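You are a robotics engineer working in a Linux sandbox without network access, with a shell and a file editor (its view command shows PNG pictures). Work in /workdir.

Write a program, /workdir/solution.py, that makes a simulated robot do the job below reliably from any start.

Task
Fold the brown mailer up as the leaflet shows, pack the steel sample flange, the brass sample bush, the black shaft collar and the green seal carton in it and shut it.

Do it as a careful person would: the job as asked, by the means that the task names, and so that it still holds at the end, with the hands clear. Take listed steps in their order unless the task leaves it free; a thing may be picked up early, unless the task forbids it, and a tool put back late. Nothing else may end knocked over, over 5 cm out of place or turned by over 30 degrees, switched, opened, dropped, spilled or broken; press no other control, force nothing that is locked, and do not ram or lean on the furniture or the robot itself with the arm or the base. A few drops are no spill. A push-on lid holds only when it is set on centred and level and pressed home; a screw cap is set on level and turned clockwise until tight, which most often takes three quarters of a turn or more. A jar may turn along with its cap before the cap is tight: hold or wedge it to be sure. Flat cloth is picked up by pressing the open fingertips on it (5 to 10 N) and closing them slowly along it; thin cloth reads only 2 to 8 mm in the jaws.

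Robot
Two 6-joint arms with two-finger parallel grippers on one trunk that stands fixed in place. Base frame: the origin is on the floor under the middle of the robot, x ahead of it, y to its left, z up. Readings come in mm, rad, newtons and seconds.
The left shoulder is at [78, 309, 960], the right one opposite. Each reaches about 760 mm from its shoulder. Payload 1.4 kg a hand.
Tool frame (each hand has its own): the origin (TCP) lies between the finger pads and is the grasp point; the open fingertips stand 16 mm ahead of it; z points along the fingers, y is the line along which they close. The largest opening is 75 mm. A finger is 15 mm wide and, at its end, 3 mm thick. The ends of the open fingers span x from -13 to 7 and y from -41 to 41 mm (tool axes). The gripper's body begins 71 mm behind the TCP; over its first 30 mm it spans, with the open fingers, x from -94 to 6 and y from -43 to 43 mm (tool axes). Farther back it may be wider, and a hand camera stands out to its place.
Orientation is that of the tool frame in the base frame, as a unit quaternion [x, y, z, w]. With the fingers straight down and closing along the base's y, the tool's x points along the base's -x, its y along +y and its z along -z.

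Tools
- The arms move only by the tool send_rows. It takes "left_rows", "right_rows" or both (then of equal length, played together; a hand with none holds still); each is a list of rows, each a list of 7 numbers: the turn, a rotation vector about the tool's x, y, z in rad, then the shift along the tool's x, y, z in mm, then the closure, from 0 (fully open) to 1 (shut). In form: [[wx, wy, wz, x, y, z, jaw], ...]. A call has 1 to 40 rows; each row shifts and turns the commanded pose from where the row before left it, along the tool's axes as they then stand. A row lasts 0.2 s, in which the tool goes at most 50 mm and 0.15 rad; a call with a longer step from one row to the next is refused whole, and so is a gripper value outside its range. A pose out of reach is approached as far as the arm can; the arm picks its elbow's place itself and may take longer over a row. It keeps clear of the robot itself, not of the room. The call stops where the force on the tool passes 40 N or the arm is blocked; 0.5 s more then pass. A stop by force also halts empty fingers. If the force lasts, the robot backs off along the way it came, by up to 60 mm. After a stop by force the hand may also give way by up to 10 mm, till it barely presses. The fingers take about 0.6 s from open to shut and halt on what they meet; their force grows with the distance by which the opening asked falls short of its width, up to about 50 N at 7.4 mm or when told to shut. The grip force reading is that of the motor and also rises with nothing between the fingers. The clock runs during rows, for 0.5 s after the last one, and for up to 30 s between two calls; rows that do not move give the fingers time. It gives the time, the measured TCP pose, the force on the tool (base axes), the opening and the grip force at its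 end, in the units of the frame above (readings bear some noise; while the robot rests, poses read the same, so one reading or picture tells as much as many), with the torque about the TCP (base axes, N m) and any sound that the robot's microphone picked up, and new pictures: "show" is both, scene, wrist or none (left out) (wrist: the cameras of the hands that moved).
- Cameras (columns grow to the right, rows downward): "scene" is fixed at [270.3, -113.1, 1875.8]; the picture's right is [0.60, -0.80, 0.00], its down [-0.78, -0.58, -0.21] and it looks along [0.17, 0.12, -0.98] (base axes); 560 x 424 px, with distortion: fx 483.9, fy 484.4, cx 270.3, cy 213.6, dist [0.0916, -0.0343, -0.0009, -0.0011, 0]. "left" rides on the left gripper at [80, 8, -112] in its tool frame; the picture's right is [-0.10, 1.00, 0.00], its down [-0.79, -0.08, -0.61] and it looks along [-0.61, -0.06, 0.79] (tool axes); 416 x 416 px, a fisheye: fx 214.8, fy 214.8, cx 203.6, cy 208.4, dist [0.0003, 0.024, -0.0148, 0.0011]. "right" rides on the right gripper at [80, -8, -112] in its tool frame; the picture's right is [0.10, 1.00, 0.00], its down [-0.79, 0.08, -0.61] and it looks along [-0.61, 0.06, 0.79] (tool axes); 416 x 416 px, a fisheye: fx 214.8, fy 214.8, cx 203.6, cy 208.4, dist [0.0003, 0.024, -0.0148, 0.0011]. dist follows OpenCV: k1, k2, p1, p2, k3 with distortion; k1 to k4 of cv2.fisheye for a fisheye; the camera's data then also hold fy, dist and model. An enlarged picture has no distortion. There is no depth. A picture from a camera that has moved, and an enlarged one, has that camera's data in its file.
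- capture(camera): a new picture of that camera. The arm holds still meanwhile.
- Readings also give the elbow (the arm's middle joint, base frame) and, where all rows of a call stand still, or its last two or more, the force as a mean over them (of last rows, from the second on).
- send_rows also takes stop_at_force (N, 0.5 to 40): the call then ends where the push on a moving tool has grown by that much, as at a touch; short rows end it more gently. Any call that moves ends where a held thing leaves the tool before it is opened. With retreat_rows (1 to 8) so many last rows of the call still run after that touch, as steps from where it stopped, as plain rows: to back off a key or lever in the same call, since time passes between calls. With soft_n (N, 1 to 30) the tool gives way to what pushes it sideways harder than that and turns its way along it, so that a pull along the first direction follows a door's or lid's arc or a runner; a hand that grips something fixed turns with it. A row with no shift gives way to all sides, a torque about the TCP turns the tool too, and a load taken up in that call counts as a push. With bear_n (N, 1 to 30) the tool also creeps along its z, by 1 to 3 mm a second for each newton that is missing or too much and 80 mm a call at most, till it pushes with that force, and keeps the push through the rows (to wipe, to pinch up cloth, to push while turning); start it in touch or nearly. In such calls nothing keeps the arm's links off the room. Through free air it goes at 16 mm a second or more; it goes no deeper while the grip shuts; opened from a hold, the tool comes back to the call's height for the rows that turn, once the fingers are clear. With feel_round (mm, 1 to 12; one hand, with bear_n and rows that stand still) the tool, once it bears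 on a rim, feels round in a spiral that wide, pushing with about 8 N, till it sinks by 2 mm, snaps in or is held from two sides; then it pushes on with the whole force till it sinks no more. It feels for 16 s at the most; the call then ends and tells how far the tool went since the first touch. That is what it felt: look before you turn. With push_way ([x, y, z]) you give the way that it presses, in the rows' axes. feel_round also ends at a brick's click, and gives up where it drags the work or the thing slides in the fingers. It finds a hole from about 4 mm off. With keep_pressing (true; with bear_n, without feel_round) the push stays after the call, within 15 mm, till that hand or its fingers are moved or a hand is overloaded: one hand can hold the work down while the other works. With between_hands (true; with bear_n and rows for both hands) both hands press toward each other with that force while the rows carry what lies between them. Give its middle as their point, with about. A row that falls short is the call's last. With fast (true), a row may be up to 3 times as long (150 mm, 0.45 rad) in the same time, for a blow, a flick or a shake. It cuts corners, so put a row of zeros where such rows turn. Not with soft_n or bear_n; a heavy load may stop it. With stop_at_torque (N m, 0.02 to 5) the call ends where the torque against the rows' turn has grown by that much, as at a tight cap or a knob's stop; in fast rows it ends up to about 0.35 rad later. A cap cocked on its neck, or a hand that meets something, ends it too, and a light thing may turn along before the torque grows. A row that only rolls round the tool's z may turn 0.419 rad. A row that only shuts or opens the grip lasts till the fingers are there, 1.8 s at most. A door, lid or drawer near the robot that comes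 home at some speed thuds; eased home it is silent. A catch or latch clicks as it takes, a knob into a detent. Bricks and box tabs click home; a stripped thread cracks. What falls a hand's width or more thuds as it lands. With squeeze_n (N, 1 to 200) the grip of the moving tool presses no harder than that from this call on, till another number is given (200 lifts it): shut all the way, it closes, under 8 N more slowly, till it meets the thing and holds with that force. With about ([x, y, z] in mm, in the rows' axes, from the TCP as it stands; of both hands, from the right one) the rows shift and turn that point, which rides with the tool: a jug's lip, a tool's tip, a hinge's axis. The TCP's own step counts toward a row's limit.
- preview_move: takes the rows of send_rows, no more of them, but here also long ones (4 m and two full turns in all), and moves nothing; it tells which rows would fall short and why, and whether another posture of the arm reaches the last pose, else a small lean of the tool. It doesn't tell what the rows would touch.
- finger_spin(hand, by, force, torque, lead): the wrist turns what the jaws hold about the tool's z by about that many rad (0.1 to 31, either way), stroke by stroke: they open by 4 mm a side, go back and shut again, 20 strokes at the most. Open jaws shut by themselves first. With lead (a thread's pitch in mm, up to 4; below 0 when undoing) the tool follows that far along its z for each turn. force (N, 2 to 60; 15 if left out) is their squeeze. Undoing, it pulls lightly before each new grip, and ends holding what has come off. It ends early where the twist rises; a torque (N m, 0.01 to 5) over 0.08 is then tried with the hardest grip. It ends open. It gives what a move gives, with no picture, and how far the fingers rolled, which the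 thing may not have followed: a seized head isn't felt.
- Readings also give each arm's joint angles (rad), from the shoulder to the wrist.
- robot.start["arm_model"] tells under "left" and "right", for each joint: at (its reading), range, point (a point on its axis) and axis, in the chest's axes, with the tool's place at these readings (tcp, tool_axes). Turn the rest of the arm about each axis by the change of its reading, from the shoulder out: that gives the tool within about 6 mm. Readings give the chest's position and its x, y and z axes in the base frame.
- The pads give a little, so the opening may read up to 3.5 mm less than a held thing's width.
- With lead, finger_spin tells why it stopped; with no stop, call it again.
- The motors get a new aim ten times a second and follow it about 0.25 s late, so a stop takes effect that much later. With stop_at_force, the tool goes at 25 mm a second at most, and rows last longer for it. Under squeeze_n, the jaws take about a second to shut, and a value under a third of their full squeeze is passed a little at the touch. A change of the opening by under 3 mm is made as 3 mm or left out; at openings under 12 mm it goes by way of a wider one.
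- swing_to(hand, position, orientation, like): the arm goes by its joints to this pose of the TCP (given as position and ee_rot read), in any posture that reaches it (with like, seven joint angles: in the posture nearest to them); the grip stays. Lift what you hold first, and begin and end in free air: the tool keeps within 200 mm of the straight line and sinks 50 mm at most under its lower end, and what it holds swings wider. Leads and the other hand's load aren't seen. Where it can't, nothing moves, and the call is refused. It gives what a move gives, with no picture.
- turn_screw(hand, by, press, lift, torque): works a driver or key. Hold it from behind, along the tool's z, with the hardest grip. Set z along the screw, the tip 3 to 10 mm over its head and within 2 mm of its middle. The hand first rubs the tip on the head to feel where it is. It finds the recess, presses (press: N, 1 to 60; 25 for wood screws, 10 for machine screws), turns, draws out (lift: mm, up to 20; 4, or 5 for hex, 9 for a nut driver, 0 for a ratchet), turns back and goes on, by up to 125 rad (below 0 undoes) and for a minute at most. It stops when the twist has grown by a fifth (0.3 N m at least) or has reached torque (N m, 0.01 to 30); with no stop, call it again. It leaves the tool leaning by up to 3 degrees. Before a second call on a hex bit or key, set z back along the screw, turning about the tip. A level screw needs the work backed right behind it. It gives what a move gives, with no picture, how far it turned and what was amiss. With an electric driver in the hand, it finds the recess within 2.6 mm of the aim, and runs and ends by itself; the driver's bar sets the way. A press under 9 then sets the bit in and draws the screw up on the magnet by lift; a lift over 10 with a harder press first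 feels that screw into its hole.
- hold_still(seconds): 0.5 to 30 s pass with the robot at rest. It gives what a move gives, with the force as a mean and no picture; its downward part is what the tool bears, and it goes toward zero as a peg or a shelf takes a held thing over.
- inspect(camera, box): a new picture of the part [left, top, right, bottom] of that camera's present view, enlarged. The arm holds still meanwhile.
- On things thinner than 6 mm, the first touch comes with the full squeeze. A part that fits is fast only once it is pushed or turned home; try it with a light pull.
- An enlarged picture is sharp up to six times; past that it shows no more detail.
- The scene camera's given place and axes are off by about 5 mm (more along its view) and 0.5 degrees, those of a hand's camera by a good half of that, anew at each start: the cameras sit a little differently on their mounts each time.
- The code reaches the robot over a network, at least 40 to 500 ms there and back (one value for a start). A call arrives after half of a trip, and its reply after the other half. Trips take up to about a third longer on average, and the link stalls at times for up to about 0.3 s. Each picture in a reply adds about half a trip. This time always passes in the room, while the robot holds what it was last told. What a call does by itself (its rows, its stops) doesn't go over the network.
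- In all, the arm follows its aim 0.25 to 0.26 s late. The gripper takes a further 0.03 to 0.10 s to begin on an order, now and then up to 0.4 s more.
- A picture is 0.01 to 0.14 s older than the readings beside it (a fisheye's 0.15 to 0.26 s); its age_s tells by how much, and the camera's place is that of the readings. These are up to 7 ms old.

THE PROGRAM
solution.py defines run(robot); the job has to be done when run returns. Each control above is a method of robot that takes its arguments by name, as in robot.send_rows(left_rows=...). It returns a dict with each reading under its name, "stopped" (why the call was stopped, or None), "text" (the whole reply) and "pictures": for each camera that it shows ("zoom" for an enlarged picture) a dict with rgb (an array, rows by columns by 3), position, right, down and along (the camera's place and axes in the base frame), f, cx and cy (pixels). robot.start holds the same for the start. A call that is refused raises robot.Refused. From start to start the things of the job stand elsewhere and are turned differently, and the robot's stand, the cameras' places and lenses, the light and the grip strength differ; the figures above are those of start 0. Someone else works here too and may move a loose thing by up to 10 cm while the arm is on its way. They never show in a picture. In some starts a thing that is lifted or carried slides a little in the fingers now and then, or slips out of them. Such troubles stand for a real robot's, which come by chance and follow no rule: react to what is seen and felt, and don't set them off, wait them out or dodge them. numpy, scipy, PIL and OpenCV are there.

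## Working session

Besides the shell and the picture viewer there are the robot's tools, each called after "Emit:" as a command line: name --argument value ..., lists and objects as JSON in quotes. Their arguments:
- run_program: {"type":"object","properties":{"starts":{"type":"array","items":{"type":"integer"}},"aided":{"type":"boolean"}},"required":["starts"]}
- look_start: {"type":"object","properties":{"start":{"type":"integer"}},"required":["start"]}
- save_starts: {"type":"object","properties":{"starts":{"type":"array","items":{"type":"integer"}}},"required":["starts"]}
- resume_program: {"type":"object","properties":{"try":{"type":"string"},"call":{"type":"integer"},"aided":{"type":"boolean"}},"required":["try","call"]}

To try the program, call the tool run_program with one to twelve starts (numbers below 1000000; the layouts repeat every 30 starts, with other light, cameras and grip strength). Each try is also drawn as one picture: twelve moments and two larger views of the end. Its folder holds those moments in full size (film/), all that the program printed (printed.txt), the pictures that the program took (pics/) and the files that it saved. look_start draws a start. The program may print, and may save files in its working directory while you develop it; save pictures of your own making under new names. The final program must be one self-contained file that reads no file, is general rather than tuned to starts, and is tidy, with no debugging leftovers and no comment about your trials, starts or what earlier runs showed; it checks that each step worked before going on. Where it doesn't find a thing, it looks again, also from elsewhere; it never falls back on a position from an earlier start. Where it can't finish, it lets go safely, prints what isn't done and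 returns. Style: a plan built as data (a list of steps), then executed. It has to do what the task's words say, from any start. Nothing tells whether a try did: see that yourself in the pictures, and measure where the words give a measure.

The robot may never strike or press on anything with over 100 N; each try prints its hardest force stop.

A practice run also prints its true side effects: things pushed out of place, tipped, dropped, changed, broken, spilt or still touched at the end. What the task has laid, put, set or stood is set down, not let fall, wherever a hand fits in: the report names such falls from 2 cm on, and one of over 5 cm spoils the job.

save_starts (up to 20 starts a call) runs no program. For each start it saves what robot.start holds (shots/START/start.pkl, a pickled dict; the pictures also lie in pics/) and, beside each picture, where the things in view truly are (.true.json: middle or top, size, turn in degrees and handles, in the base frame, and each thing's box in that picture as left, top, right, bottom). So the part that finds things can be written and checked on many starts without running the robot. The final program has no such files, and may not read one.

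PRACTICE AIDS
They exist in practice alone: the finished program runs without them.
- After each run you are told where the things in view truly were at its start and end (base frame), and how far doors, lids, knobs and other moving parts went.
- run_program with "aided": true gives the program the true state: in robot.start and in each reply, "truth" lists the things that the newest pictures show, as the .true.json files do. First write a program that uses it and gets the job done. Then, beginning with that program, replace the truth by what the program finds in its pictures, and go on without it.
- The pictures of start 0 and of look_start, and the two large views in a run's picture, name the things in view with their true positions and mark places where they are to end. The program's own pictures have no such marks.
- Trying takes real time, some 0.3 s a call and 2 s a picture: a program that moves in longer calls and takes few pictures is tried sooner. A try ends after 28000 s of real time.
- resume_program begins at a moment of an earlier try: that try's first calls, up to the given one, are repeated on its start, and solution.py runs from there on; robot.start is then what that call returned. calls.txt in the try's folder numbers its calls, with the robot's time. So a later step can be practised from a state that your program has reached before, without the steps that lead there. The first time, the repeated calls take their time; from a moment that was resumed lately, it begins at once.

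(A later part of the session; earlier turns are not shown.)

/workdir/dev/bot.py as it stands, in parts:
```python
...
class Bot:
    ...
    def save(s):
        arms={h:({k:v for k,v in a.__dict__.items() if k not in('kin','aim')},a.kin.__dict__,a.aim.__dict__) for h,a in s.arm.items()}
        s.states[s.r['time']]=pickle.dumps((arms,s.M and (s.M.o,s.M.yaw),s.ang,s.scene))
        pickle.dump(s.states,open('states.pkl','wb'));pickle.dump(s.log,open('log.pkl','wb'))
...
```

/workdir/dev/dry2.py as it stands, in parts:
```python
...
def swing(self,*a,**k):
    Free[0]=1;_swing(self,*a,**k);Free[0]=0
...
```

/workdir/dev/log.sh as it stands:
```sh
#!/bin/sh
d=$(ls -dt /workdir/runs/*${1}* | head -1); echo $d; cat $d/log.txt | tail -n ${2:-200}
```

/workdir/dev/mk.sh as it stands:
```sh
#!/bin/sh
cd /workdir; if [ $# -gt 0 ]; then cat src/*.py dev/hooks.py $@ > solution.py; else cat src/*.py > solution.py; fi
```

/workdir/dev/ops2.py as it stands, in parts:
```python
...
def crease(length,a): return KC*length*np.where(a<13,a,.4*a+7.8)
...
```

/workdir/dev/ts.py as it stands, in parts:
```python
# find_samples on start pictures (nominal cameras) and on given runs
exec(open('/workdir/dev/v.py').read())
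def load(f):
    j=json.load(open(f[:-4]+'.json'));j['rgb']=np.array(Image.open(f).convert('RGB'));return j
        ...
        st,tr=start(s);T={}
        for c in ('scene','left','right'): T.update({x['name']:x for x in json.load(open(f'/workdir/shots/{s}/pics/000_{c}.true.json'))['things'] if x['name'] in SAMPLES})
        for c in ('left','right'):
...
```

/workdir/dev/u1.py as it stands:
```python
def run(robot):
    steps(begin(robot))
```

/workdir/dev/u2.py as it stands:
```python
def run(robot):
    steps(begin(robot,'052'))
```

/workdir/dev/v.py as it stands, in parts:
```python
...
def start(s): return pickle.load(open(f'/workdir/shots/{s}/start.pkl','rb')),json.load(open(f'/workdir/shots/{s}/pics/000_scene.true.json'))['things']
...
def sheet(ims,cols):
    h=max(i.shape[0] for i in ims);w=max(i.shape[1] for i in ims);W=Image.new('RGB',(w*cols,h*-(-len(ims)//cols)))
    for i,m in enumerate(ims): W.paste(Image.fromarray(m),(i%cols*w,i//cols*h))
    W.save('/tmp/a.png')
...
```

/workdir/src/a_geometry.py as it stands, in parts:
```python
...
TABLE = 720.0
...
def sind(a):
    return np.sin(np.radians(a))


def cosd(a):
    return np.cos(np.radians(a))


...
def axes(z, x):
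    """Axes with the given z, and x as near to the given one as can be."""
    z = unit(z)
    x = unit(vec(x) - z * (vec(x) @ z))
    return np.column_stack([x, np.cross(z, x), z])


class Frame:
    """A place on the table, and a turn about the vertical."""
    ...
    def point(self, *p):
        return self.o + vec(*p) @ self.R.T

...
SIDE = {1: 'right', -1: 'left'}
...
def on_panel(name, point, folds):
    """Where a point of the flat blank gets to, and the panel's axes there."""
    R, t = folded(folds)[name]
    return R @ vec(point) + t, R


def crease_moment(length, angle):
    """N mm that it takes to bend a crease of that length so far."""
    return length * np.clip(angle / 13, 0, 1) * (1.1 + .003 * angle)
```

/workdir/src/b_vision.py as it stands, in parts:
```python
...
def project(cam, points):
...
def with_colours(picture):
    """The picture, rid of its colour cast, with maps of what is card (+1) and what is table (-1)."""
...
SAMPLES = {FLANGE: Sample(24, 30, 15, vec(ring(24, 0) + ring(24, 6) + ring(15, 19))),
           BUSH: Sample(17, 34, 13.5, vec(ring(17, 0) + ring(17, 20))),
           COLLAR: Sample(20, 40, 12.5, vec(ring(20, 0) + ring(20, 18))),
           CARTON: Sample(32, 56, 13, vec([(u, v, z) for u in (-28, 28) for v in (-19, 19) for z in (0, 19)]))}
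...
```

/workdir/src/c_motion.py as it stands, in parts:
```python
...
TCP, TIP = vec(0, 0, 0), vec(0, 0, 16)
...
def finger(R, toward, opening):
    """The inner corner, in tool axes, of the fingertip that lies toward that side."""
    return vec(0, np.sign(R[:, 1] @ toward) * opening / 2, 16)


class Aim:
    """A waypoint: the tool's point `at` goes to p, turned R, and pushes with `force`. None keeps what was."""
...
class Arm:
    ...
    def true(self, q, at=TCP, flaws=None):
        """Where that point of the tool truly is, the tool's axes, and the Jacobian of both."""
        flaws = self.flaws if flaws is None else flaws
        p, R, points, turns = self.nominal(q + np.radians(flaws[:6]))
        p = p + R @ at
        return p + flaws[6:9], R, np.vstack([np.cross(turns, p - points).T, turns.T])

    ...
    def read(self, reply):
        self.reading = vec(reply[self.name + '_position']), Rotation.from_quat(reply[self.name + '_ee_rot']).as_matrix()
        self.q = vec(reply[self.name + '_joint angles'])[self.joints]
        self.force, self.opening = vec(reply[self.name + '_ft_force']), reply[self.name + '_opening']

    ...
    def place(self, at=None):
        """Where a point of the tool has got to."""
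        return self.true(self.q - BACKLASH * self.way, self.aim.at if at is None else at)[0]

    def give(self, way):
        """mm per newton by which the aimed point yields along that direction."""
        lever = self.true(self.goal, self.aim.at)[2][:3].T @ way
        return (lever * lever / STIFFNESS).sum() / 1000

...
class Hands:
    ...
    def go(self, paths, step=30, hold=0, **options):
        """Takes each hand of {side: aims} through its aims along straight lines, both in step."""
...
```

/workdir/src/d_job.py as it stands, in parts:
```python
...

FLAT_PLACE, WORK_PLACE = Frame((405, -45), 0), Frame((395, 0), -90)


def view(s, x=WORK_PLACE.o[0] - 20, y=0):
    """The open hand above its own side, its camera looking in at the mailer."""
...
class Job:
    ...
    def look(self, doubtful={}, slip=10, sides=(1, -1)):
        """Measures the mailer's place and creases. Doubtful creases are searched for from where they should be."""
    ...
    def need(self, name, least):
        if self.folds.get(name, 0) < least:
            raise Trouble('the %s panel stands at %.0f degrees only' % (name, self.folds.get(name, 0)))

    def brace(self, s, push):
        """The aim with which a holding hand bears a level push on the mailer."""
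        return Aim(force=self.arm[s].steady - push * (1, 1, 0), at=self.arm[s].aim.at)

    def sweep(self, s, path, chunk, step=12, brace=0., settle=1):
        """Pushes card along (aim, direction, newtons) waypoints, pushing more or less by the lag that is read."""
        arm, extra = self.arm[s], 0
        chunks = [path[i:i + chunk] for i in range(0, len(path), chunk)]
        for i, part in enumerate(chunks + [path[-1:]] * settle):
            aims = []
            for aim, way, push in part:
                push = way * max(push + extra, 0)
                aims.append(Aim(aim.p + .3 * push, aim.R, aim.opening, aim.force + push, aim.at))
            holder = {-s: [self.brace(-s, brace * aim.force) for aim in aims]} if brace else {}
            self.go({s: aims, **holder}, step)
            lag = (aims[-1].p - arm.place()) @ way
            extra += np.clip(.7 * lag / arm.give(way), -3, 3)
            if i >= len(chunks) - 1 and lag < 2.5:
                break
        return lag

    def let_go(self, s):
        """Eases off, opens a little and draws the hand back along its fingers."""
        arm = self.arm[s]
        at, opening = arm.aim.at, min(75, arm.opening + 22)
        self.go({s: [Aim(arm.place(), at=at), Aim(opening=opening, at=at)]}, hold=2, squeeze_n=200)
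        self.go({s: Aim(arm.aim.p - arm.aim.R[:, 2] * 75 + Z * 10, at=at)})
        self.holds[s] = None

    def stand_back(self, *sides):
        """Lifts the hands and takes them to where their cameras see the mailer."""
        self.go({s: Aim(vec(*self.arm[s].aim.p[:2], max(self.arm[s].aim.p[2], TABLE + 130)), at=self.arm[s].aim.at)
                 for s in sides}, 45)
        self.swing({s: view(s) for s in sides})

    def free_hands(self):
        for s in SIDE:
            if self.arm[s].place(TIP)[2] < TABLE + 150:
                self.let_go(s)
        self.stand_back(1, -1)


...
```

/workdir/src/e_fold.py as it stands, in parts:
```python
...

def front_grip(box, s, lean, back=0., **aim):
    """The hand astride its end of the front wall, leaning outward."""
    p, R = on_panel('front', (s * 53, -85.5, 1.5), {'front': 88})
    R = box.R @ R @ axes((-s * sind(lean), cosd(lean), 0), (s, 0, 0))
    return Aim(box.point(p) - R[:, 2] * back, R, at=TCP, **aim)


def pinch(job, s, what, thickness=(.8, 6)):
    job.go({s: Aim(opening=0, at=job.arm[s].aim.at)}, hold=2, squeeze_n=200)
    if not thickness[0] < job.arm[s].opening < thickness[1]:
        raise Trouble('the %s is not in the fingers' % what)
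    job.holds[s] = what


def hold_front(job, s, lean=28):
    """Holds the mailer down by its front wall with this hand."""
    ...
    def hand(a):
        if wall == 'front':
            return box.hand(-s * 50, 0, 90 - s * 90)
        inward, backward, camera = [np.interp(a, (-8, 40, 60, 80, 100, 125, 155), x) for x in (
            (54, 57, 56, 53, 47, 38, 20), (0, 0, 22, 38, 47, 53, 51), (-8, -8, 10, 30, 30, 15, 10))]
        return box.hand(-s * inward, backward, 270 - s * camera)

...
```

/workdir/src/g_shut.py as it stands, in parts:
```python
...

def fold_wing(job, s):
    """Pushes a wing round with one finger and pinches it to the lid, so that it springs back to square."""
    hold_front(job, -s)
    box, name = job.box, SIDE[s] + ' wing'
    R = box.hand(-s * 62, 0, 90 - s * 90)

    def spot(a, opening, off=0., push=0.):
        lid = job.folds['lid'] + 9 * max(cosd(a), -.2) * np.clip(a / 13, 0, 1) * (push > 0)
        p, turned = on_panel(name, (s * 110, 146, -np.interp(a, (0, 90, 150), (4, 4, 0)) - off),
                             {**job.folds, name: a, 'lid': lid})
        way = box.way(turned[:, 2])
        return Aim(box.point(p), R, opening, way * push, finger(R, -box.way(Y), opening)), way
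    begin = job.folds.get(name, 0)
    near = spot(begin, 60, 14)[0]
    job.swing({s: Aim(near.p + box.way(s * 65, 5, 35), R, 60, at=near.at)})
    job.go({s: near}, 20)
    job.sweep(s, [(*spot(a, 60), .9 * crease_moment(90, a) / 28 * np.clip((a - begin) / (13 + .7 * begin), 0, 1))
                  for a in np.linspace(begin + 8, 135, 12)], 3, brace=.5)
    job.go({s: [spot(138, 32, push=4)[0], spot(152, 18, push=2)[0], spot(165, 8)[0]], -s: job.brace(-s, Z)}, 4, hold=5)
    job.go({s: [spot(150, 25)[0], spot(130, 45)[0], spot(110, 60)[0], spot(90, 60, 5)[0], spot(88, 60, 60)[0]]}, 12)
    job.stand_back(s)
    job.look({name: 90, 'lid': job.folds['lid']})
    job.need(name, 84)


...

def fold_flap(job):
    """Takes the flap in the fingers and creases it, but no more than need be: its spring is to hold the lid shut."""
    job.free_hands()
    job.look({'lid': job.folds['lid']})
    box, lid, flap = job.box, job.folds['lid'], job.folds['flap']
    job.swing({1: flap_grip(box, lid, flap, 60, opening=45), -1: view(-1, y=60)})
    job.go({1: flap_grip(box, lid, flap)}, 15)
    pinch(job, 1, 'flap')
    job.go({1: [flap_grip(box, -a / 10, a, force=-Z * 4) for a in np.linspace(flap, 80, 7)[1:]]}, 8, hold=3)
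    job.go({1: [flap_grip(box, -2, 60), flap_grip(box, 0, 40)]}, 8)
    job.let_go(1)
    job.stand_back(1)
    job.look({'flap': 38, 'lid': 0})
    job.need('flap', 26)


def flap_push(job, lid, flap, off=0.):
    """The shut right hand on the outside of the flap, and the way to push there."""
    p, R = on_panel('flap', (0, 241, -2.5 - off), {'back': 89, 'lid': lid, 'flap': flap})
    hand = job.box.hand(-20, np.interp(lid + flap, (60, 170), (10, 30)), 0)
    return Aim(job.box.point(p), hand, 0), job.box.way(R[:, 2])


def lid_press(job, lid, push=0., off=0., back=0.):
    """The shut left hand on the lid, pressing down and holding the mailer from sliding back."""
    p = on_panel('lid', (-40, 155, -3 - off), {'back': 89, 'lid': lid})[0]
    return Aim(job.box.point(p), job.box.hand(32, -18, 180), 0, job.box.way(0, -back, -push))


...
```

Emit:
resume_program --try "052_start14" --call 349 --aided true

```text
start 14: the program ran to its end; ended at 785 s after 46 calls; force stops 0; side effects: sample box front is still touched; picture: runs/053_start14/film.png
truly, at the start (base frame, mm): brown mailer middle [414.0, -15.0, 721.0], turned -84.0 degrees; steel sample flange middle [363.0, 288.0, 729.0], turned -167.0 degrees; brown mailer inside top [418.0, -15.0, 723.0], turned -84.0 degrees; brass sample bush middle [500.0, 265.0, 730.0], turned 93.0 degrees; black shaft collar middle [505.0, -233.0, 729.0], turned 64.0 degrees; green seal carton middle [566.0, -346.0, 729.0], turned -19.0 degrees; brown mailer left front ear middle [324.0, 89.0, 721.0], turned to -0.0 degrees (shut 90.0, open 0.0); brown mailer left outer wall middle [402.0, 107.0, 721.0], turned to -0.0 degrees (shut 90.0, open 0.0); brown mailer left wall top middle [398.0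, 139.0, 721.0], turned to -0.0 degrees (shut 90.0, open 0.0); brown mailer left inner wall middle [395.0, 170.0, 721.0], turned to -0.0 degrees (shut 90.0, open 0.0); brown mailer front wall middle [334.0, -23.0, 721.0], turned to 0.0 degrees (shut 90.0, open 0.0); brown mailer left back ear middle [481.0, 105.0, 721.0], turned to 0.0 degrees (shut 90.0, open 0.0); brown mailer back wall middle [494.0, -7.0, 721.0], turned to -0.0 degrees (shut 90.0, open 0.0); brown mailer right front ear middle [347.0, -135.0, 721.0], turned to -0.0 degrees (shut 90.0, open 0.0); brown mailer left lid wing middle [563.0, 104.0, 721.0], turned to 0.0 degrees (shut 90.0, open 0.0); brown mailer right outer wall middle [427.0, -137.0, 721.0], turned to -0.0 degrees (shut 90.0, open 0.0)
truly, at the end (base frame, mm): brown mailer middle [409.0, 11.0, 721.0], turned -89.0 degrees; steel sample flange middle [400.0, 48.0, 732.0], turned -149.0 degrees; brown mailer inside top [413.0, 11.0, 723.0], turned -89.0 degrees; brass sample bush middle [438.0, 32.0, 733.0], turned 105.0 degrees; black shaft collar middle [440.0, -17.0, 732.0], turned 42.0 degrees; green seal carton middle [398.0, -12.0, 732.0], turned -84.0 degrees; brown mailer front wall middle [357.0, 10.0, 750.0], turned to 88.5 degrees (shut 90.0, open 0.0); brown mailer right inner wall middle [410.0, -76.0, 752.0], turned to 96.9 degrees (shut 90.0, open 0.0); brown mailer right outer wall middle [411.0, -83.0, 751.0], turned to 89.6 degrees (shut 90.0, open 0.0); brown mailer right wall top middle [411.0, -80.0, 780.0], turned to 82.3 degrees (shut 90.0, open 0.0); brown mailer left lid wing middle [454.0, 114.0, 830.0], turned to 4.4 degrees (shut 90.0, open 0.0); brown mailer back wall middle [460.0, 11.0, 751.0], turned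 to 90.9 degrees (shut 90.0, open 0.0); brown mailer tuck flap middle [453.0, 11.0, 905.0], turned to -0.2 degrees (shut 90.0, open 0.0); brown mailer lid middle [457.0, 11.0, 829.0], turned to 2.0 degrees (shut 90.0, open 0.0); brown mailer right lid wing middle [459.0, -92.0, 830.0], turned to -1.4 degrees (shut 90.0, open 0.0); brown mailer left wall top middle [408.0, 101.0, 780.0], turned to 82.2 degrees (shut 90.0, open 0.0)
truly, parts that move: brown mailer left front ear turns from 90 (shut) to 0 (open) degrees: -0 at the start, -0 to 89.4 on the way, 89.4 at the end; brown mailer left outer wall turns from 90 (shut) to 0 (open) degrees: -0 at the start, -0 to 89.6 on the way, 89.6 at the end; brown mailer left wall top turns from 90 (shut) to 0 (open) degrees: -0 at the start, -0 to 82.3 on the way, 82.2 at the end; brown mailer left inner wall turns from 90 (shut) to 0 (open) degrees: -0 at the start, -0 to 98.1 on the way, 97 at the end; brown mailer front wall turns from 90 (shut) to 0 (open) degrees: 0 at the start, 0 to 89.3 on the way, 88.5 at the end; brown mailer left back ear turns from 90 (shut) to 0 (open) degrees: 0 at the start, 0 to 0 on the way, 0 at the end; brown mailer back wall turns from 90 (shut) to 0 (open) degrees: -0 at the start, -0 to 91.3 on the way, 90.9 at the end; brown mailer right front ear turns from 90 (shut) to 0 (open) degrees: -0 at the start, -0 to -0 on the way, -0 at the end
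```

```bash
cd /workdir && sh dev/log.sh 053; cat runs/053*/printed.txt | tail -5; ls runs/053*/pics runs/053*/film | grep -v json | tr '\n' ' '
```

```text
/workdir/runs/053_start14
resumed at 708.0 708.0 step 16
== c349 t708 16 pack the green seal carton
c350 lfe=89 lo=90 lt=82 li=97 fw=89 lbe=90 bw=91 rfe=89 ro=90 ri=97 rt=82 rbe=90 @411,7,-90,0
c355 R 358,156,89 e2,-0,1 F-0,-3,2
c357 R 360,160,61 e3,0,1 F0,-1,1
c358 R 359,159,40 e2,-1,1 F0,1,1
c359 R 355,161,14 e1,-0,3 F-1,-0,2
c360 R 355,160,10 e0,-1,-2 F-0,-1,1 op57
c361 R 355,161,42 e1,0,-4 F0,1,-2 op57 [carton 568,-347,42]
c362 R 165,-10,91 e-0,0,-1 F1,-1,-2 op57 [carton 400,-157,92]
c363 R 18,-25,91 e-4,-0,-1 F3,-1,0 op57 [carton in 19,-26,91 tilt 1]
   look c365 err -1,-0,0.0 lid 2(-2)
c366 R 21,-23,39 e-1,-3,-1 F-0,-0,1 op57 [carton in 21,-21,38 tilt 1]
c367 R 22,-12,16 e-1,-0,1 F1,-2,-0 op57 [carton in 22,-11,15 tilt 1]
c368 R 22,-12,16 e-1,1,1 F0,-2,1 op64 [carton in 22,-11,12]
c369 R 24,-22,103 e1,0,-2 F0,-0,-1 op64
== c372 t751 17 fold the left wing in
   look c376 err -1,0,0.0 fw 90(89)
c377 R 75,-53,114 e-1,1,-1 F-0,1,1 op30
c378 R 75,-56,81 e-1,-2,1 F-0,1,1 op30
c379 R 52,-54,37 e-1,-1,2 F2,-2,1 op30
c380 R 52,-54,37 e-1,-1,2 F2,-2,3 op2
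c381 R 53,-55,36 e0,-2,0 F2,-1,16 op2
   look c383 err -1,-1,-0.1 fw 89(88)
c384 L -175,76,130 e0,-1,-0 F2,-3,-1 op60
c385 L -107,71,97 e3,-1,1 F-1,2,-1 op60
c386 L -107,40,95 e1,-3,-1 F-3,5,-1 op60 R 51,-52,37 e-2,0,2 F2,-3,2 op2 lw=14 lid=7
c387 L -99,41,98 e-2,11,2 F-4,6,-1 op60 R 51,-53,37 e-2,-1,1 F4,-2,3 op2
c388 L -79,45,103 e1,19,7 F-2,4,-2 op60 R 50,-52,37 e-2,-0,2 F4,-2,2 op2 lid=11
c389 L -58,55,107 e6,23,11 F-2,-3,1 op60 R 50,-53,38 e-2,-1,2 F1,2,0 op2 lw=12
c390 L -56,56,101 e-0,11,5 F-0,3,-1 op7 R 51,-52,37 e-1,-0,2 F2,-1,5 op2
   !! the right forearm leant on something, up to 9 N
c391 L -147,30,99 e1,3,3 F0,1,0 op60 lw=4 lid=2 @409,11,-89,0 [flange in -37,-8,12] [bush in -20,29,13] [collar in 29,30,12] [carton in 23,-11,12]
c392 L -150,27,133 e-1,-1,3 F0,-0,-1 op60
   look c395 err 1,0,-0.0 lid 5(2) lw 5(4)
TROUBLE the left wing panel stands at 5 degrees only
== c395 t784 trouble
runs/053_start14/film: 00_553s.png 01_583s.png 02_583s.png 03_617s.png 04_651s.png 05_651s.png 06_687s.png 07_687s.png 08_723s.png 09_763s.png 10_763s.png 11_785s.png  runs/053_start14/pics: 409_right.png 411_right.png 420_right.png 421_left.png 431_right.png 432_left.png 439_right.png 440_left.png 451_right.png 452_left.png 
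```

```bash
cd /workdir && python3 - <<'E'
s=open('src/e_fold.py').read()
old=s[s.index("def front_grip("):s.index("def pinch(")]
new='''def astride(box, name, point, folds, lean, back=0., **aim):
    """A hand with a finger on either face of an upright panel, leaning outward, drawn back by so much."""
    s, up = np.sign(point)
    p, R = on_panel(name, (*point, 1.5), folds)
    R = box.R @ R @ axes((-s * sind(lean), -up * cosd(lean), 0), (s, 0, 0))
    return Aim(box.point(p) - R[:, 2] * back, R, at=TCP, **aim)


def front_grip(box, s, lean, back=0., **aim):
    return astride(box, 'front', (s * 53, -85.5), {'front': 88}, lean, back, **aim)


'''
open('src/e_fold.py','w').write(s.replace(old,new))
s=open('src/g_shut.py').read()
old=s[s.index("def fold_wing("):s.index("def fold_flap(")]
new='''def crease_wing(job, s):
    """Takes a wing in the fingers and turns it about its crease."""
    name = SIDE[s] + ' wing'

    def grip(wing, lid, back=0., **aim):
        return astride(job.box, name, (s * 114, 166), {**job.folds, name: wing, 'lid': lid}, 50, back, **aim)
    wing, lid = job.folds.get(name, 0), job.folds['lid']
    job.swing({s: grip(wing, lid, 70, opening=45)})
    job.go({s: grip(wing, lid)}, 20)
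    pinch(job, s, 'wing')
    job.go({s: [grip(a, -3) for a in np.linspace(wing + 10, 95, 8)]}, 10, hold=2)
    job.go({s: [grip(a, 0) for a in (75, 55)]}, 10)
    job.let_go(s)
    job.stand_back(s)
    job.look({name: 48, 'lid': 0})
    job.need(name, 30)


def fold_wing(job, s):
    """Pushes a wing round with one finger and pinches it to the lid, so that it springs back to square."""
    name = SIDE[s] + ' wing'
    hold_front(job, -s)
    if job.folds.get(name, 0) < 30:
        crease_wing(job, s)
    box, begin = job.box, job.folds[name]
    R = box.hand(-s * 62, 0, 90 - s * 90)

    def spot(a, opening, off=0., push=0.):
        p, turned = on_panel(name, (s * 112, 146, -np.interp(a, (0, 90, 150), (4, 2, 0)) - off), {**job.folds, name: a})
        way = box.way(turned[:, 2])
        return Aim(box.point(p), R, opening, way * push, finger(R, -box.way(Y), opening)), way
    near = spot(begin, 60, 12)[0]
    job.swing({s: Aim(near.p + box.way(s * 65, 5, 35), R, 60, at=near.at)})
    job.go({s: near}, 20)
    job.sweep(s, [(*spot(a, 60), min(2.4 * (a - begin), crease_moment(90, a)) / 28)
                  for a in np.linspace(begin + 8, 135, 10)], 2, brace=.5)
    job.go({s: [spot(138, 32, push=4)[0], spot(152, 18, push=2)[0], spot(165, 8)[0]], -s: job.brace(-s, Z)}, 4, hold=5)
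    job.go({s: [spot(150, 25)[0], spot(130, 45)[0], spot(110, 60)[0], spot(90, 60, 5)[0], spot(88, 60, 60)[0]]}, 12)
    job.stand_back(s)
    job.look({name: 90, 'lid': job.folds['lid']})
    job.need(name, 84)


def flap_grip(box, lid, flap, back=0., **aim):
    return astride(box, 'flap', (50, 239), {'back': 89, 'lid': lid, 'flap': flap}, 45, back, **aim)


'''
open('src/g_shut.py','w').write(s.replace(old,new))
E
python3 dev/dry2.py dev/u1.py 14 2>&1 | sed -n '/17 fold/,$p'; sed -i "s/'052'/'053'/" dev/u2.py; sh dev/mk.sh dev/u2.py
```

```text
== c1 t0 17 fold the left wing in
== c1 t0 18 fold the right wing in
== c1 t0 19 fold the flap
== c1 t0 20 shut the lid
  ~rl shut_lid:101/stand_back:80 g126 h50 t140 x268..542 j0.47 l0 m99 l.lid:-1 l.fl:-1 l.lw:6 
== c1 t0 end
```

Emit:
resume_program --try "053_start14" --call 372 --aided true

```text
start 14: the program ran to its end; ended at 939 s after 114 calls; force stops 0; side effects: none; picture: runs/054_start14/film.png
truly, at the start (base frame, mm): brown mailer middle [414.0, -15.0, 721.0], turned -84.0 degrees; steel sample flange middle [363.0, 288.0, 729.0], turned -167.0 degrees; brown mailer inside top [418.0, -15.0, 723.0], turned -84.0 degrees; brass sample bush middle [500.0, 265.0, 730.0], turned 93.0 degrees; black shaft collar middle [505.0, -233.0, 729.0], turned 64.0 degrees; green seal carton middle [566.0, -346.0, 729.0], turned -19.0 degrees; brown mailer left front ear middle [324.0, 89.0, 721.0], turned to -0.0 degrees (shut 90.0, open 0.0); brown mailer left outer wall middle [402.0, 107.0, 721.0], turned to -0.0 degrees (shut 90.0, open 0.0); brown mailer left wall top middle [398.0, 139.0, 721.0], turned to -0.0 degrees (shut 90.0, open 0.0); brown mailer left inner wall middle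 [395.0, 170.0, 721.0], turned to -0.0 degrees (shut 90.0, open 0.0); brown mailer front wall middle [334.0, -23.0, 721.0], turned to 0.0 degrees (shut 90.0, open 0.0); brown mailer left back ear middle [481.0, 105.0, 721.0], turned to 0.0 degrees (shut 90.0, open 0.0); brown mailer back wall middle [494.0, -7.0, 721.0], turned to -0.0 degrees (shut 90.0, open 0.0); brown mailer right front ear middle [347.0, -135.0, 721.0], turned to -0.0 degrees (shut 90.0, open 0.0); brown mailer left lid wing middle [563.0, 104.0, 721.0], turned to 0.0 degrees (shut 90.0, open 0.0); brown mailer right outer wall middle [427.0, -137.0, 721.0], turned to -0.0 degrees (shut 90.0, open 0.0)
truly, at the end (base frame, mm): brown mailer middle [437.0, 10.0, 721.0], turned -85.0 degrees; steel sample flange middle [426.0, 47.0, 732.0], turned -145.0 degrees; green seal carton middle [428.0, -13.0, 732.0], turned -80.0 degrees; brown mailer left lid wing middle [428.0, 90.0, 792.0], turned to 94.4 degrees (shut 90.0, open 0.0); brown mailer tuck flap middle [381.0, 5.0, 840.0], turned to 30.1 degrees (shut 90.0, open 0.0); brown mailer left wall top middle [430.0, 100.0, 780.0], turned to 82.4 degrees (shut 90.0, open 0.0); brown mailer right lid wing middle [441.0, -71.0, 792.0], turned to 93.9 degrees (shut 90.0, open 0.0); brown mailer right wall top middle [445.0, -80.0, 780.0], turned to 81.7 degrees (shut 90.0, open 0.0); brown mailer lid middle [447.0, 11.0, 809.0], turned to 53.2 degrees (shut 90.0, open 0.0); brown mailer left outer wall middle [430.0, 103.0, 751.0], turned to 89.6 degrees (shut 90.0, open 0.0); brown mailer right outer wall middle [445.0, -83.0, 751.0], turned to 89.6 degrees (shut 90.0, open 0.0); brown mailer front wall middle [386.0, 6.0, 750.0], turned to 90.1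 degrees (shut 90.0, open 0.0); leaflet middle [815.0, -117.0, 853.0], turned -109.0 degrees
truly, parts that move: brown mailer left front ear turns from 90 (shut) to 0 (open) degrees: -0 at the start, -0 to -0 on the way, -0 at the end; brown mailer left outer wall turns from 90 (shut) to 0 (open) degrees: -0 at the start, -0 to 89.6 on the way, 89.6 at the end; brown mailer left wall top turns from 90 (shut) to 0 (open) degrees: -0 at the start, -0 to 82.4 on the way, 82.4 at the end; brown mailer left inner wall turns from 90 (shut) to 0 (open) degrees: -0 at the start, -0 to 97.1 on the way, 96.9 at the end; brown mailer front wall turns from 90 (shut) to 0 (open) degrees: 0 at the start, 0 to 90.1 on the way, 90.1 at the end; brown mailer left back ear turns from 90 (shut) to 0 (open) degrees: 0 at the start, 0 to 0 on the way, 0 at the end; brown mailer back wall turns from 90 (shut) to 0 (open) degrees: -0 at the start, -0 to 91.3 on the way, 91.2 at the end; brown mailer right front ear turns from 90 (shut) to 0 (open) degrees: -0 at the start, -0 to 89.4 on the way, 89.4 at the end
```

```bash
cd /workdir && sh dev/log.sh 054; cat runs/054*/printed.txt | tail -5
```

```text
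/workdir/runs/054_start14
resumed at 751.0 751.0 step 17
== c372 t751 17 fold the left wing in
c373 lfe=89 lo=90 lt=82 li=97 fw=89 lbe=90 bw=91 rfe=89 ro=90 ri=97 rt=82 rbe=90 @411,7,-90,0
   look c376 err -2,0,0.1 fw 90(89)
c377 R 74,-53,115 e-2,1,0 F1,0,1 op30
c378 R 75,-56,80 e-1,-1,1 F0,1,1 op30
c379 R 53,-54,37 e-0,-1,1 F1,-0,0 op30
c380 R 51,-53,36 e-2,-0,1 F2,-2,3 op2
c381 R 53,-54,35 e0,-1,-0 F3,-2,15 op2
   look c383 err -1,-2,0.1 fw 89(88)
c385 L -111,52,117 e3,-2,1 F-1,-0,0 op45
c386 L -112,52,114 e2,-1,-2 F-1,0,-0 op2
c387 L -79,26,118 e0,-0,-1 F-3,0,-1 op2 lw=94 lid=-6
c388 L -100,29,115 e1,-0,-1 F-0,-1,-0 op2 lw=54 lid=-3
c389 L -99,29,115 e0,1,-0 F-1,1,2 op24 lw=48
   look c394 err -0,-2,0.4 lid -3(-2) lw 36(48)
c395 L -185,54,130 e-4,1,-1 F1,-3,0 op60
c396 L -116,50,98 e0,2,2 F-0,1,0 op60
c397 L -98,25,97 e5,-5,0 F-1,2,-1 op60 R 51,-52,37 e-2,-0,1 F2,-0,2 op2 lw=67 lid=0
c398 L -88,20,98 e6,-4,1 F-3,3,-0 op60 R 50,-52,37 e-3,0,1 F2,-1,2 op2 lw=85
c399 L -78,21,98 e4,-2,1 F-2,3,-2 op60 R 50,-52,37 e-2,0,1 F4,-3,3 op2 lw=101
c400 L -71,24,98 e1,-0,1 F-2,-3,1 op60 R 50,-52,37 e-2,-0,1 F2,-1,3 op2 lw=116
c401 L -61,34,99 e1,3,2 F-0,-4,0 op60 R 50,-52,37 e-2,0,1 F0,0,3 op2 lw=136 lid=-4
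c402 L -55,49,100 e-2,6,4 F-4,0,1 op6 R 50,-52,37 e-2,1,1 F2,1,-1 op2 lw=172 lid=1 @413,7,-91,0 [flange in -38,-9,12] [bush in -22,29,13] [carton in 22,-11,13]
c403 L -145,26,99 e2,2,2 F1,-3,1 op60 lw=94 [collar in 28,31,12]
c404 L -144,25,131 e2,-0,1 F0,1,-1 op60
   look c407 err -1,-1,0.7 lid -1(-0) lw 111(94)
== c407 t806 18 fold the right wing in
c408 R 50,-54,36 e0,-1,-0 F1,-1,0 op24
c409 R 87,-57,112 e1,-2,-1 F-0,-1,-1 op24
c410 R 89,-56,130 e3,-1,-0 F1,-1,-2 op24
   look c413 err -1,0,0.8 fw 90(89) lw 103(94)
c414 L -74,-54,115 e3,-0,0 F-1,1,1 op30
c415 L -74,-55,80 e3,-1,0 F-0,-1,2 op30
c416 L -50,-51,36 e3,1,1 F-2,-2,1 op30
c417 L -49,-50,37 e4,2,2 F-1,-2,3 op2 @416,7,-91,0 [flange in -38,-9,12] [bush in -21,29,13] [collar in 28,31,12] [carton in 22,-12,12]
c418 L -53,-50,36 e0,3,0 F-1,-0,16 op2
   look c420 err -2,0,0.4 fw 89(88)
c422 R 113,53,117 e-1,1,1 F0,-0,0 op45
c423 R 113,52,117 e-1,-1,1 F1,-2,3 op2
c424 R 81,28,119 e1,1,1 F2,-1,1 op2 rw=94 lid=-4
c425 R 101,30,118 e0,0,1 F0,-1,1 op2 rw=55 lid=-1
c426 R 101,29,117 e0,-0,-1 F-1,-0,-2 op24 rw=48
   look c431 err -1,1,0.2 lid -2(-1) rw 36(48)
c432 R 181,52,132 e-0,-2,1 F-0,-1,0 op60
c433 R 115,45,95 e-1,-4,-1 F1,2,0 op60
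c434 R 101,29,98 e-1,-2,1 F1,2,0 op60 L -47,-54,37 e5,2,1 F-1,-1,2 op2 rw=62
c435 R 88,20,100 e-5,-5,3 F2,3,-2 op60 L -48,-53,37 e4,4,2 F-1,1,-0 op2 rw=88
c436 R 79,20,99 e-3,-3,2 F2,0,0 op60 L -47,-54,37 e5,3,2 F-2,0,-0 op2 rw=103
c437 R 69,29,101 e-3,4,5 F3,0,0 op60 L -47,-54,37 e5,3,2 F-1,0,0 op2 rw=123 lid=-4
c438 R 62,32,98 e0,2,1 F3,-2,0 op60 L -48,-55,37 e4,2,1 F0,3,2 op2 rw=135
c439 R 57,49,99 e3,5,3 F2,-2,1 op9 L -49,-54,37 e4,3,1 F-1,-1,1 op2 rw=169 lid=-0 @418,8,-90,0 [bush in -21,28,13] [collar in 29,30,12] [carton in 22,-11,12]
c440 R 146,25,97 e-0,-0,0 F-2,-3,1 op60 rw=94
c441 R 146,26,131 e-0,0,1 F-2,-2,-1 op60
   look c444 err -1,-1,0.4 lid -2(-0) rw 110(94)
== c444 t866 19 fold the flap
c445 L -48,-52,37 e1,1,1 F-1,-1,1 op24
c446 L -84,-54,115 e0,1,2 F0,-0,-2 op24
c447 L -84,-53,132 e0,2,2 F1,0,-1 op24
   look c450 err -1,-0,0.2 lid -2(-0) rw 101(94)
c454 lid=-4 fl=78 @417,8,-89,2 [flange in -37,-8,14 tilt 2] [carton in 23,-11,14 tilt 2]
c455 lid=1 fl=38 @417,8,-89,0 [flange in -37,-8,12] [carton in 23,-11,12]
   look c461 err -1,-0,-0.2 lid 0(1) fl 38(38)
== c461 t894 20 shut the lid
   look c465 err -1,-0,-0.2 lid 0(1) fl 38(38)
c466 L -150,30,150 e0,-0,-0 F0,-2,-1
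c468 lid=18 fl=45
c469 R 2,-31,140 e2,-2,-1 F-0,1,4 lid=33 fl=65
c470 R 4,-28,113 e4,12,4 F0,-2,4 lid=49 @438,9,-87,0 [flange in -38,-9,12] [bush in -21,28,13] [collar in 29,30,12] [carton in 22,-11,12]
c471 L -38,42,115 e2,-0,3 F-1,-5,-0
c472 L -40,22,93 e0,-2,-2 F0,1,0 lid=57 fl=45 @440,9,-86,0 [flange in -38,-8,12] [bush in -21,29,13] [collar in 28,29,12] [carton in 22,-12,12]
c473 L -41,14,84 e-1,-5,-7 F0,2,2 lid=67 fl=39 @438,10,-86,0 [flange in -38,-8,12] [bush in -21,29,13]
c474 R 4,-7,105 e4,30,14 F2,-2,1
c475 L -41,11,77 e-1,-4,-10 F2,6,3 lid=75
c476 R 1,-8,101 e1,33,21 F0,1,2
c477 L -42,5,69 e-2,-7,-13 F0,4,1 lid=83 [collar in 29,30,12] [carton in 22,-11,12]
c478 R -1,-9,89 e-1,35,22 F1,1,2
c479 L -42,7,66 e-2,-5,-14 F1,-0,2 R 0,-9,90 e1,0,1 F1,-1,-0 lid=86
c481 L -43,6,63 e-3,-1,-1 F-1,2,18 fl=25
c482 L -38,9,104 e2,-1,-2 F-0,0,-1 lid=55 fl=30
c483 L -38,8,129 e2,-2,-1 F-1,-1,-1
   look c486 err -0,0,0.1 lid 53(53) fl 30(30)
TROUBLE the lid panel stands at 53 degrees only
== c486 t938 trouble
```

```bash
cd /workdir && python3 - <<'E'
s=open('src/d_job.py').read()
old=s[s.index("    def sweep("):s.index("    def let_go(")]
new='''    def sweep(self, s, path, chunk, step=12, brace=0., settle=1):
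        """Pushes card along a path, pushing more or less by the lag that is read after each chunk of it."""
        arm, extra = self.arm[s], 0
        chunks = [path[i:i + chunk] for i in range(0, len(path), chunk)]
        for i, part in enumerate(chunks + [path[-1:]] * settle):
            paths = {s: []}
            for aim, way, newtons, other in (Push(*push) for push in part):
                force = way * max(newtons + extra, 0)
                paths[s].append(Aim(aim.p + .3 * force, aim.R, aim.opening, aim.force + force, aim.at))
                if other or brace:
                    paths.setdefault(-s, []).append(other or self.brace(-s, brace * (aim.force + force)))
            self.go(paths, step)
            lag = (arm.aim.p - arm.place()) @ way
            extra += np.clip(.7 * lag / arm.give(way), -3, 3)
            if i >= len(chunks) - 1 and lag < 2.5:
                break

'''
s=s.replace(old,new).replace('''WORK_PLACE = Frame((405, -45), 0), Frame((395, 0), -90)
''','''WORK_PLACE = Frame((405, -45), 0), Frame((395, 0), -90)
# A waypoint of a push on card, and what the other hand does meanwhile.
Push = namedtuple('Push', 'aim way newtons other', defaults=[None])
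''')
open('src/d_job.py','w').write(s)
s=open('src/g_shut.py').read()
old=s[s.index("def flap_push("):]
new='''def lid_press(job, lid, push=0., off=0.):
    """The shut left hand on the lid, near its crease."""
    p, R = on_panel('lid', (-45, 150, -3 - off), {'back': 90, 'lid': lid})
    return Aim(job.box.point(p), job.box.hand(32, -18, 180), 0, job.box.way(R[:, 2]) * push)


def flap_push(job, lid, flap, press=None, off=0.):
    """The shut right hand bends the flap and steers the lid by it, while the left may press on the lid."""
    p, R = on_panel('flap', (0, 247, -2.5 - off), {'back': 90, 'lid': lid, 'flap': flap})
    push = np.clip(4.3 * (flap - job.folds['flap']), 0, crease_moment(155, flap)) / 38
    spring = np.clip(min(4.5, 220 / (13 + .7 * abs(job.folds['lid']))) * 4 * (lid - job.folds['lid']), 0, crease_moment(164, lid))
    drag = np.clip((spring - 40 * (press or 0) - push * (38 + 100 * cosd(flap))) / (100 * sind(flap)), -.7 * push, .7 * push)
    hand = job.box.hand(-20, np.interp(lid + flap, (60, 170), (10, 30)), 0)
    return Push(Aim(job.box.point(p), hand, 0, job.box.way(R[:, 1]) * drag), job.box.way(R[:, 2]), push,
                None if press is None else lid_press(job, lid, press))


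def shut_lid(job):
    """The right hand steers the flap in behind the front wall; the left bears against it and presses the lid home."""
    job.free_hands()
    job.look({'lid': job.folds['lid'], 'flap': job.folds['flap']})
    box, lid, flap = job.box, job.folds['lid'], job.folds['flap']
    job.swing({1: flap_push(job, lid, flap, off=35).aim, -1: Aim(box.point(-150, 30, 150), box.hand(32, -10, 180), 0)})
    job.go({1: flap_push(job, lid, flap, off=8).aim}, 15)
    job.sweep(1, [flap_push(job, *angles) for angles in np.linspace((lid + 6, flap + 4), (36, 70), 6)], 3, 8, settle=0)
    job.go({-1: lid_press(job, 36, off=22)}, 20)
    job.go({-1: lid_press(job, 36, off=2)}, 6)
    job.sweep(1, [flap_push(job, *stage) for stage in (
        (40, 81, 3), (44, 91, 6), (48, 100, 8), (50, 106, 9), (51, 110, 9), (52, 110, 9), (56, 110, 9), (60, 110, 9),
        (65, 108, 9))], 1, 4, settle=0)
    p = job.arm[1].place()
    job.go({-1: lid_press(job, 70, 9), 1: [Aim(p), Aim(p + box.way(0, -12, 6))]}, 6)
    job.go({1: Aim(p + box.way(90, -20, 70), box.hand(-25, 10, 0))}, 15)
    job.go({-1: [lid_press(job, a, n) for a, n in ((77, 11), (84, 13), (91, 16))]}, 4, hold=10)
    job.go({-1: [Aim(job.arm[-1].place(), force=-Z * 2), lid_press(job, 88, off=40)]}, 8)
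    job.stand_back(1, -1)
    job.look({'lid': 88, 'flap': 90})
    job.need('lid', 84)
'''
new=new.replace("np.clip(min(4.5, 220 / (13 + .7 * abs(job.folds['lid']))) * 4 * (lid - job.folds['lid']), 0, crease_moment(164, lid))","crease_moment(164, lid) * np.clip((lid - job.folds['lid']) / (13 + .7 * abs(job.folds['lid'])), 0, 1)")
open('src/g_shut.py','w').write(s.replace(old,new))
E
python3 dev/dry2.py dev/u1.py 14 2>&1 | sed -n '/17 fold/,$p'; sed -i "s/'053'/'054'/" dev/u2.py; sh dev/mk.sh dev/u2.py
```

```text
== c1 t0 17 fold the left wing in
== c1 t0 18 fold the right wing in
== c1 t0 19 fold the flap
== c1 t0 20 shut the lid
  ~rl shut_lid:102/stand_back:82 g130 h54 t140 x267..544 j0.46 l0 m99 l.lid:-1 l.fl:-1 l.lw:3 
== c1 t0 end
```

Emit:
resume_program --try "054_start14" --call 461 --aided true

```text
start 14: the program ran to its end; ended at 939 s after 27 calls; force stops 0; side effects: none; picture: runs/055_start14/film.png
truly, at the start (base frame, mm): brown mailer middle [414.0, -15.0, 721.0], turned -84.0 degrees; steel sample flange middle [363.0, 288.0, 729.0], turned -167.0 degrees; brown mailer inside top [418.0, -15.0, 723.0], turned -84.0 degrees; brass sample bush middle [500.0, 265.0, 730.0], turned 93.0 degrees; black shaft collar middle [505.0, -233.0, 729.0], turned 64.0 degrees; green seal carton middle [566.0, -346.0, 729.0], turned -19.0 degrees; brown mailer left front ear middle [324.0, 89.0, 721.0], turned to -0.0 degrees (shut 90.0, open 0.0); brown mailer left outer wall middle [402.0, 107.0, 721.0], turned to -0.0 degrees (shut 90.0, open 0.0); brown mailer left wall top middle [398.0, 139.0, 721.0], turned to -0.0 degrees (shut 90.0, open 0.0); brown mailer left inner wall middle [395.0, 170.0, 721.0], turned to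 -0.0 degrees (shut 90.0, open 0.0); brown mailer front wall middle [334.0, -23.0, 721.0], turned to 0.0 degrees (shut 90.0, open 0.0); brown mailer left back ear middle [481.0, 105.0, 721.0], turned to 0.0 degrees (shut 90.0, open 0.0); brown mailer back wall middle [494.0, -7.0, 721.0], turned to -0.0 degrees (shut 90.0, open 0.0); brown mailer right front ear middle [347.0, -135.0, 721.0], turned to -0.0 degrees (shut 90.0, open 0.0); brown mailer left lid wing middle [563.0, 104.0, 721.0], turned to 0.0 degrees (shut 90.0, open 0.0); brown mailer right outer wall middle [427.0, -137.0, 721.0], turned to -0.0 degrees (shut 90.0, open 0.0)
truly, at the end (base frame, mm): brown mailer left wall top middle [414.0, 99.0, 780.0], turned to 82.4 degrees (shut 90.0, open 0.0); brown mailer right wall top middle [419.0, -82.0, 780.0], turned to 81.7 degrees (shut 90.0, open 0.0); brown mailer left lid wing middle [416.0, 89.0, 756.0], turned to 94.4 degrees (shut 90.0, open 0.0); brown mailer left inner wall middle [414.0, 95.0, 752.0], turned to 96.9 degrees (shut 90.0, open 0.0); brown mailer left outer wall middle [414.0, 102.0, 751.0], turned to 89.6 degrees (shut 90.0, open 0.0); brown mailer right lid wing middle [419.0, -72.0, 756.0], turned to 94.0 degrees (shut 90.0, open 0.0); brown mailer right inner wall middle [419.0, -78.0, 752.0], turned to 97.5 degrees (shut 90.0, open 0.0); brown mailer right outer wall middle [419.0, -85.0, 751.0], turned to 89.6 degrees (shut 90.0, open 0.0); brown mailer lid middle [417.0, 8.0, 777.0], turned to 91.4 degrees (shut 90.0, open 0.0); brown mailer front wall middle [365.0, 7.0, 750.0], turned to 89.1 degrees (shut 90.0, open 0.0); brown mailer back wall middle [467.0, 10.0, 751.0], turned to 91.3 degrees (shut 90.0, open 0.0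); leaflet middle [815.0, -117.0, 853.0], turned -109.0 degrees
truly, parts that move: brown mailer left front ear turns from 90 (shut) to 0 (open) degrees: -0 at the start, -0 to -0 on the way, -0 at the end; brown mailer left outer wall turns from 90 (shut) to 0 (open) degrees: -0 at the start, -0 to 89.6 on the way, 89.6 at the end; brown mailer left wall top turns from 90 (shut) to 0 (open) degrees: -0 at the start, -0 to 82.4 on the way, 82.4 at the end; brown mailer left inner wall turns from 90 (shut) to 0 (open) degrees: -0 at the start, -0 to 97.1 on the way, 96.9 at the end; brown mailer front wall turns from 90 (shut) to 0 (open) degrees: 0 at the start, 0 to 89.4 on the way, 89.1 at the end; brown mailer left back ear turns from 90 (shut) to 0 (open) degrees: 0 at the start, 0 to 0 on the way, 0 at the end; brown mailer back wall turns from 90 (shut) to 0 (open) degrees: -0 at the start, -0 to 91.3 on the way, 91.3 at the end; brown mailer right front ear turns from 90 (shut) to 0 (open) degrees: -0 at the start, -0 to 89.4 on the way, 89.4 at the end
```

```bash
cd /workdir && sh dev/log.sh 055 | sed 's/\[[a-z]* in [^]]*\]//g'; cat runs/055*/printed.txt | tail -5
```

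```text
/workdir/runs/055_start14
resumed at 894.4 895.1 step 20
== c461 t895 20 shut the lid
c462 lfe=89 lo=90 lt=82 li=97 fw=89 lbe=90 bw=89 rfe=89 lw=94 ro=90 ri=98 rt=82 rbe=89 rw=94 fl=38 @417,8,-89,0
   look c465 err -1,-0,-0.2 lid 0(1) fl 38(38)
c468 lid=18 fl=50
c469 R 1,-39,136 e1,5,3 F-1,1,3 lid=33 fl=70
c470 L -45,51,111 e-0,2,3 F0,3,-1
c471 L -44,34,95 e1,1,-1 F0,3,0
c472 R 2,-40,122 e2,7,4 F-1,-2,4 L -44,27,93 e1,-2,-0 F1,5,1 lid=37 fl=83
c473 R 3,-38,109 e3,8,3 F0,-4,3 L -44,24,91 e1,-3,-1 F-0,2,4 lid=41 fl=97
c474 R 2,-38,99 e2,7,4 F2,-5,1 L -43,20,89 e2,-4,-1 F0,8,5 lid=46 fl=105
c475 R 1,-38,96 e1,5,6 F1,-5,2 L -44,19,86 e1,-4,-3 F1,8,6 lid=50 fl=109
c476 R 1,-38,95 e1,3,7 F1,-3,3 L -44,19,86 e1,-4,-3 F-1,2,4
c477 R 1,-38,91 e1,4,6 F0,-4,2 L -44,17,86 e1,-5,-2 F1,8,4 lid=54 fl=112
c478 R 1,-40,85 e1,3,6 F0,-3,1 L -44,15,82 e1,-5,-3 F1,5,3 lid=58
c479 R 2,-44,75 e2,1,3 F1,-2,2 L -44,13,78 e1,-6,-5 F-1,4,4 lid=64 fl=107
c480 R 1,-46,66 e1,0,2 F1,-3,0 L -44,12,75 e1,-5,-6 F1,5,5 lid=70 fl=104
c481 L -45,8,67 e0,-7,-11 F-0,4,4 R 4,-58,71 e3,0,-1 F-2,1,-1 lid=82 fl=96
c482 R 90,-66,138 e-1,1,2 F1,-0,-1
c483 L -46,9,60 e-1,-2,-4 F-1,1,17 lid=91 fl=88
c484 L -43,11,106 e2,-2,1 F-0,-1,-0
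c485 R 91,-65,138 e-1,2,2 F-1,-0,-1 L -42,11,131 e3,-2,1 F-1,-3,-1
   look c488 err -1,-0,0.5 lid 84(91) fl 86(88)
TROUBLE the lid panel stands at 84 degrees only
== c488 t938 trouble
```

```bash
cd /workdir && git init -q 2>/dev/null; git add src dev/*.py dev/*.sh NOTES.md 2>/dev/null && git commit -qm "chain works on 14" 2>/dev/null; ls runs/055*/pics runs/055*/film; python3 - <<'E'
from PIL import Image
import glob
fs=sorted(glob.glob('/workdir/runs/055*/pics/*.png'))[-2:]
f=sorted(glob.glob('/workdir/runs/055*/film/*.png'))[-1]
a=Image.open(f);print(a.size)
W=Image.new('RGB',(416*2+a.width*416//a.height,416))
for i,g in enumerate(fs): W.paste(Image.open(g),(416*i,0))
W.paste(a.resize((a.width*416//a.height,416)),(832,0))
W.save('/tmp/a.png')
E
```

```text
runs/055_start14/film:
00_747s.png
01_747s.png
02_788s.png
03_788s.png
04_830s.png
05_830s.png
06_874s.png
07_874s.png
08_921s.png
09_921s.png
10_939s.png
11_939s.png

runs/055_start14/pics:
524_left.json
524_left.png
527_right.json
527_right.png
528_left.json
528_left.png
551_right.json
551_right.png
552_left.json
552_left.png
(640, 400)
```

View /tmp/a.png

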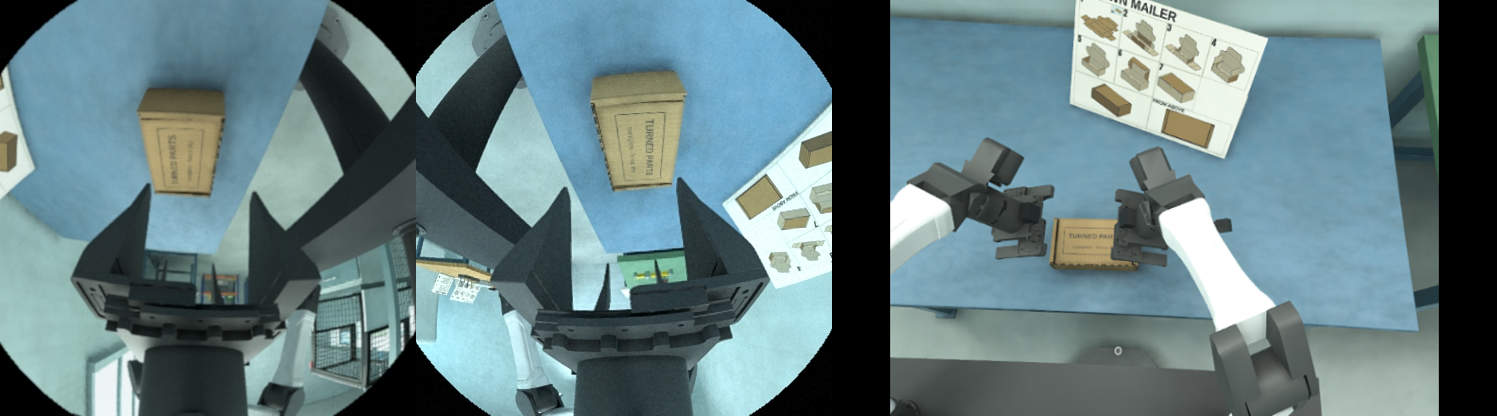

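```bash
cd /workdir && cat > /tmp/t.py <<'E'
exec(open('/workdir/dev/v.py').read())
ims=[]
for s in range(30):
    st,tr=start(s);cam=with_colours(st['pictures']['scene'])
    ys,xs=np.meshgrid(np.arange(700,-700,-5),np.arange(1000,150,-5))
    g=np.stack([xs,ys,np.full(xs.shape,TABLE)],-1)
    im=cv2.remap(cam['rgb'],project(cam,g).astype(np.float32),None,cv2.INTER_LINEAR)
    P=lambda x,y:(int((700-y)/5),int((1000-x)/5))
    T={}
    for c in ('scene','left','right'): T.update({x['name']:x for x in json.load(open(f'/workdir/shots/{s}/pics/000_{c}.true.json'))['things'] if x['name'] in SAMPLES})
    for x in T.values(): cv2.circle(im,P(*x['centre'][:2]),6,(255,0,0),1)
    for y in (490,-490): cv2.circle(im,P(470,y),2,(255,255,0),-1)
    cv2.line(im,P(630,700),P(630,-700),(255,255,0),1);cv2.putText(im,str(s),(3,14),0,.5,(255,0,255),2)
    ims.append(im)
sheet(ims,6)
E
python3 /tmp/t.py
```

```text
(no output)
```

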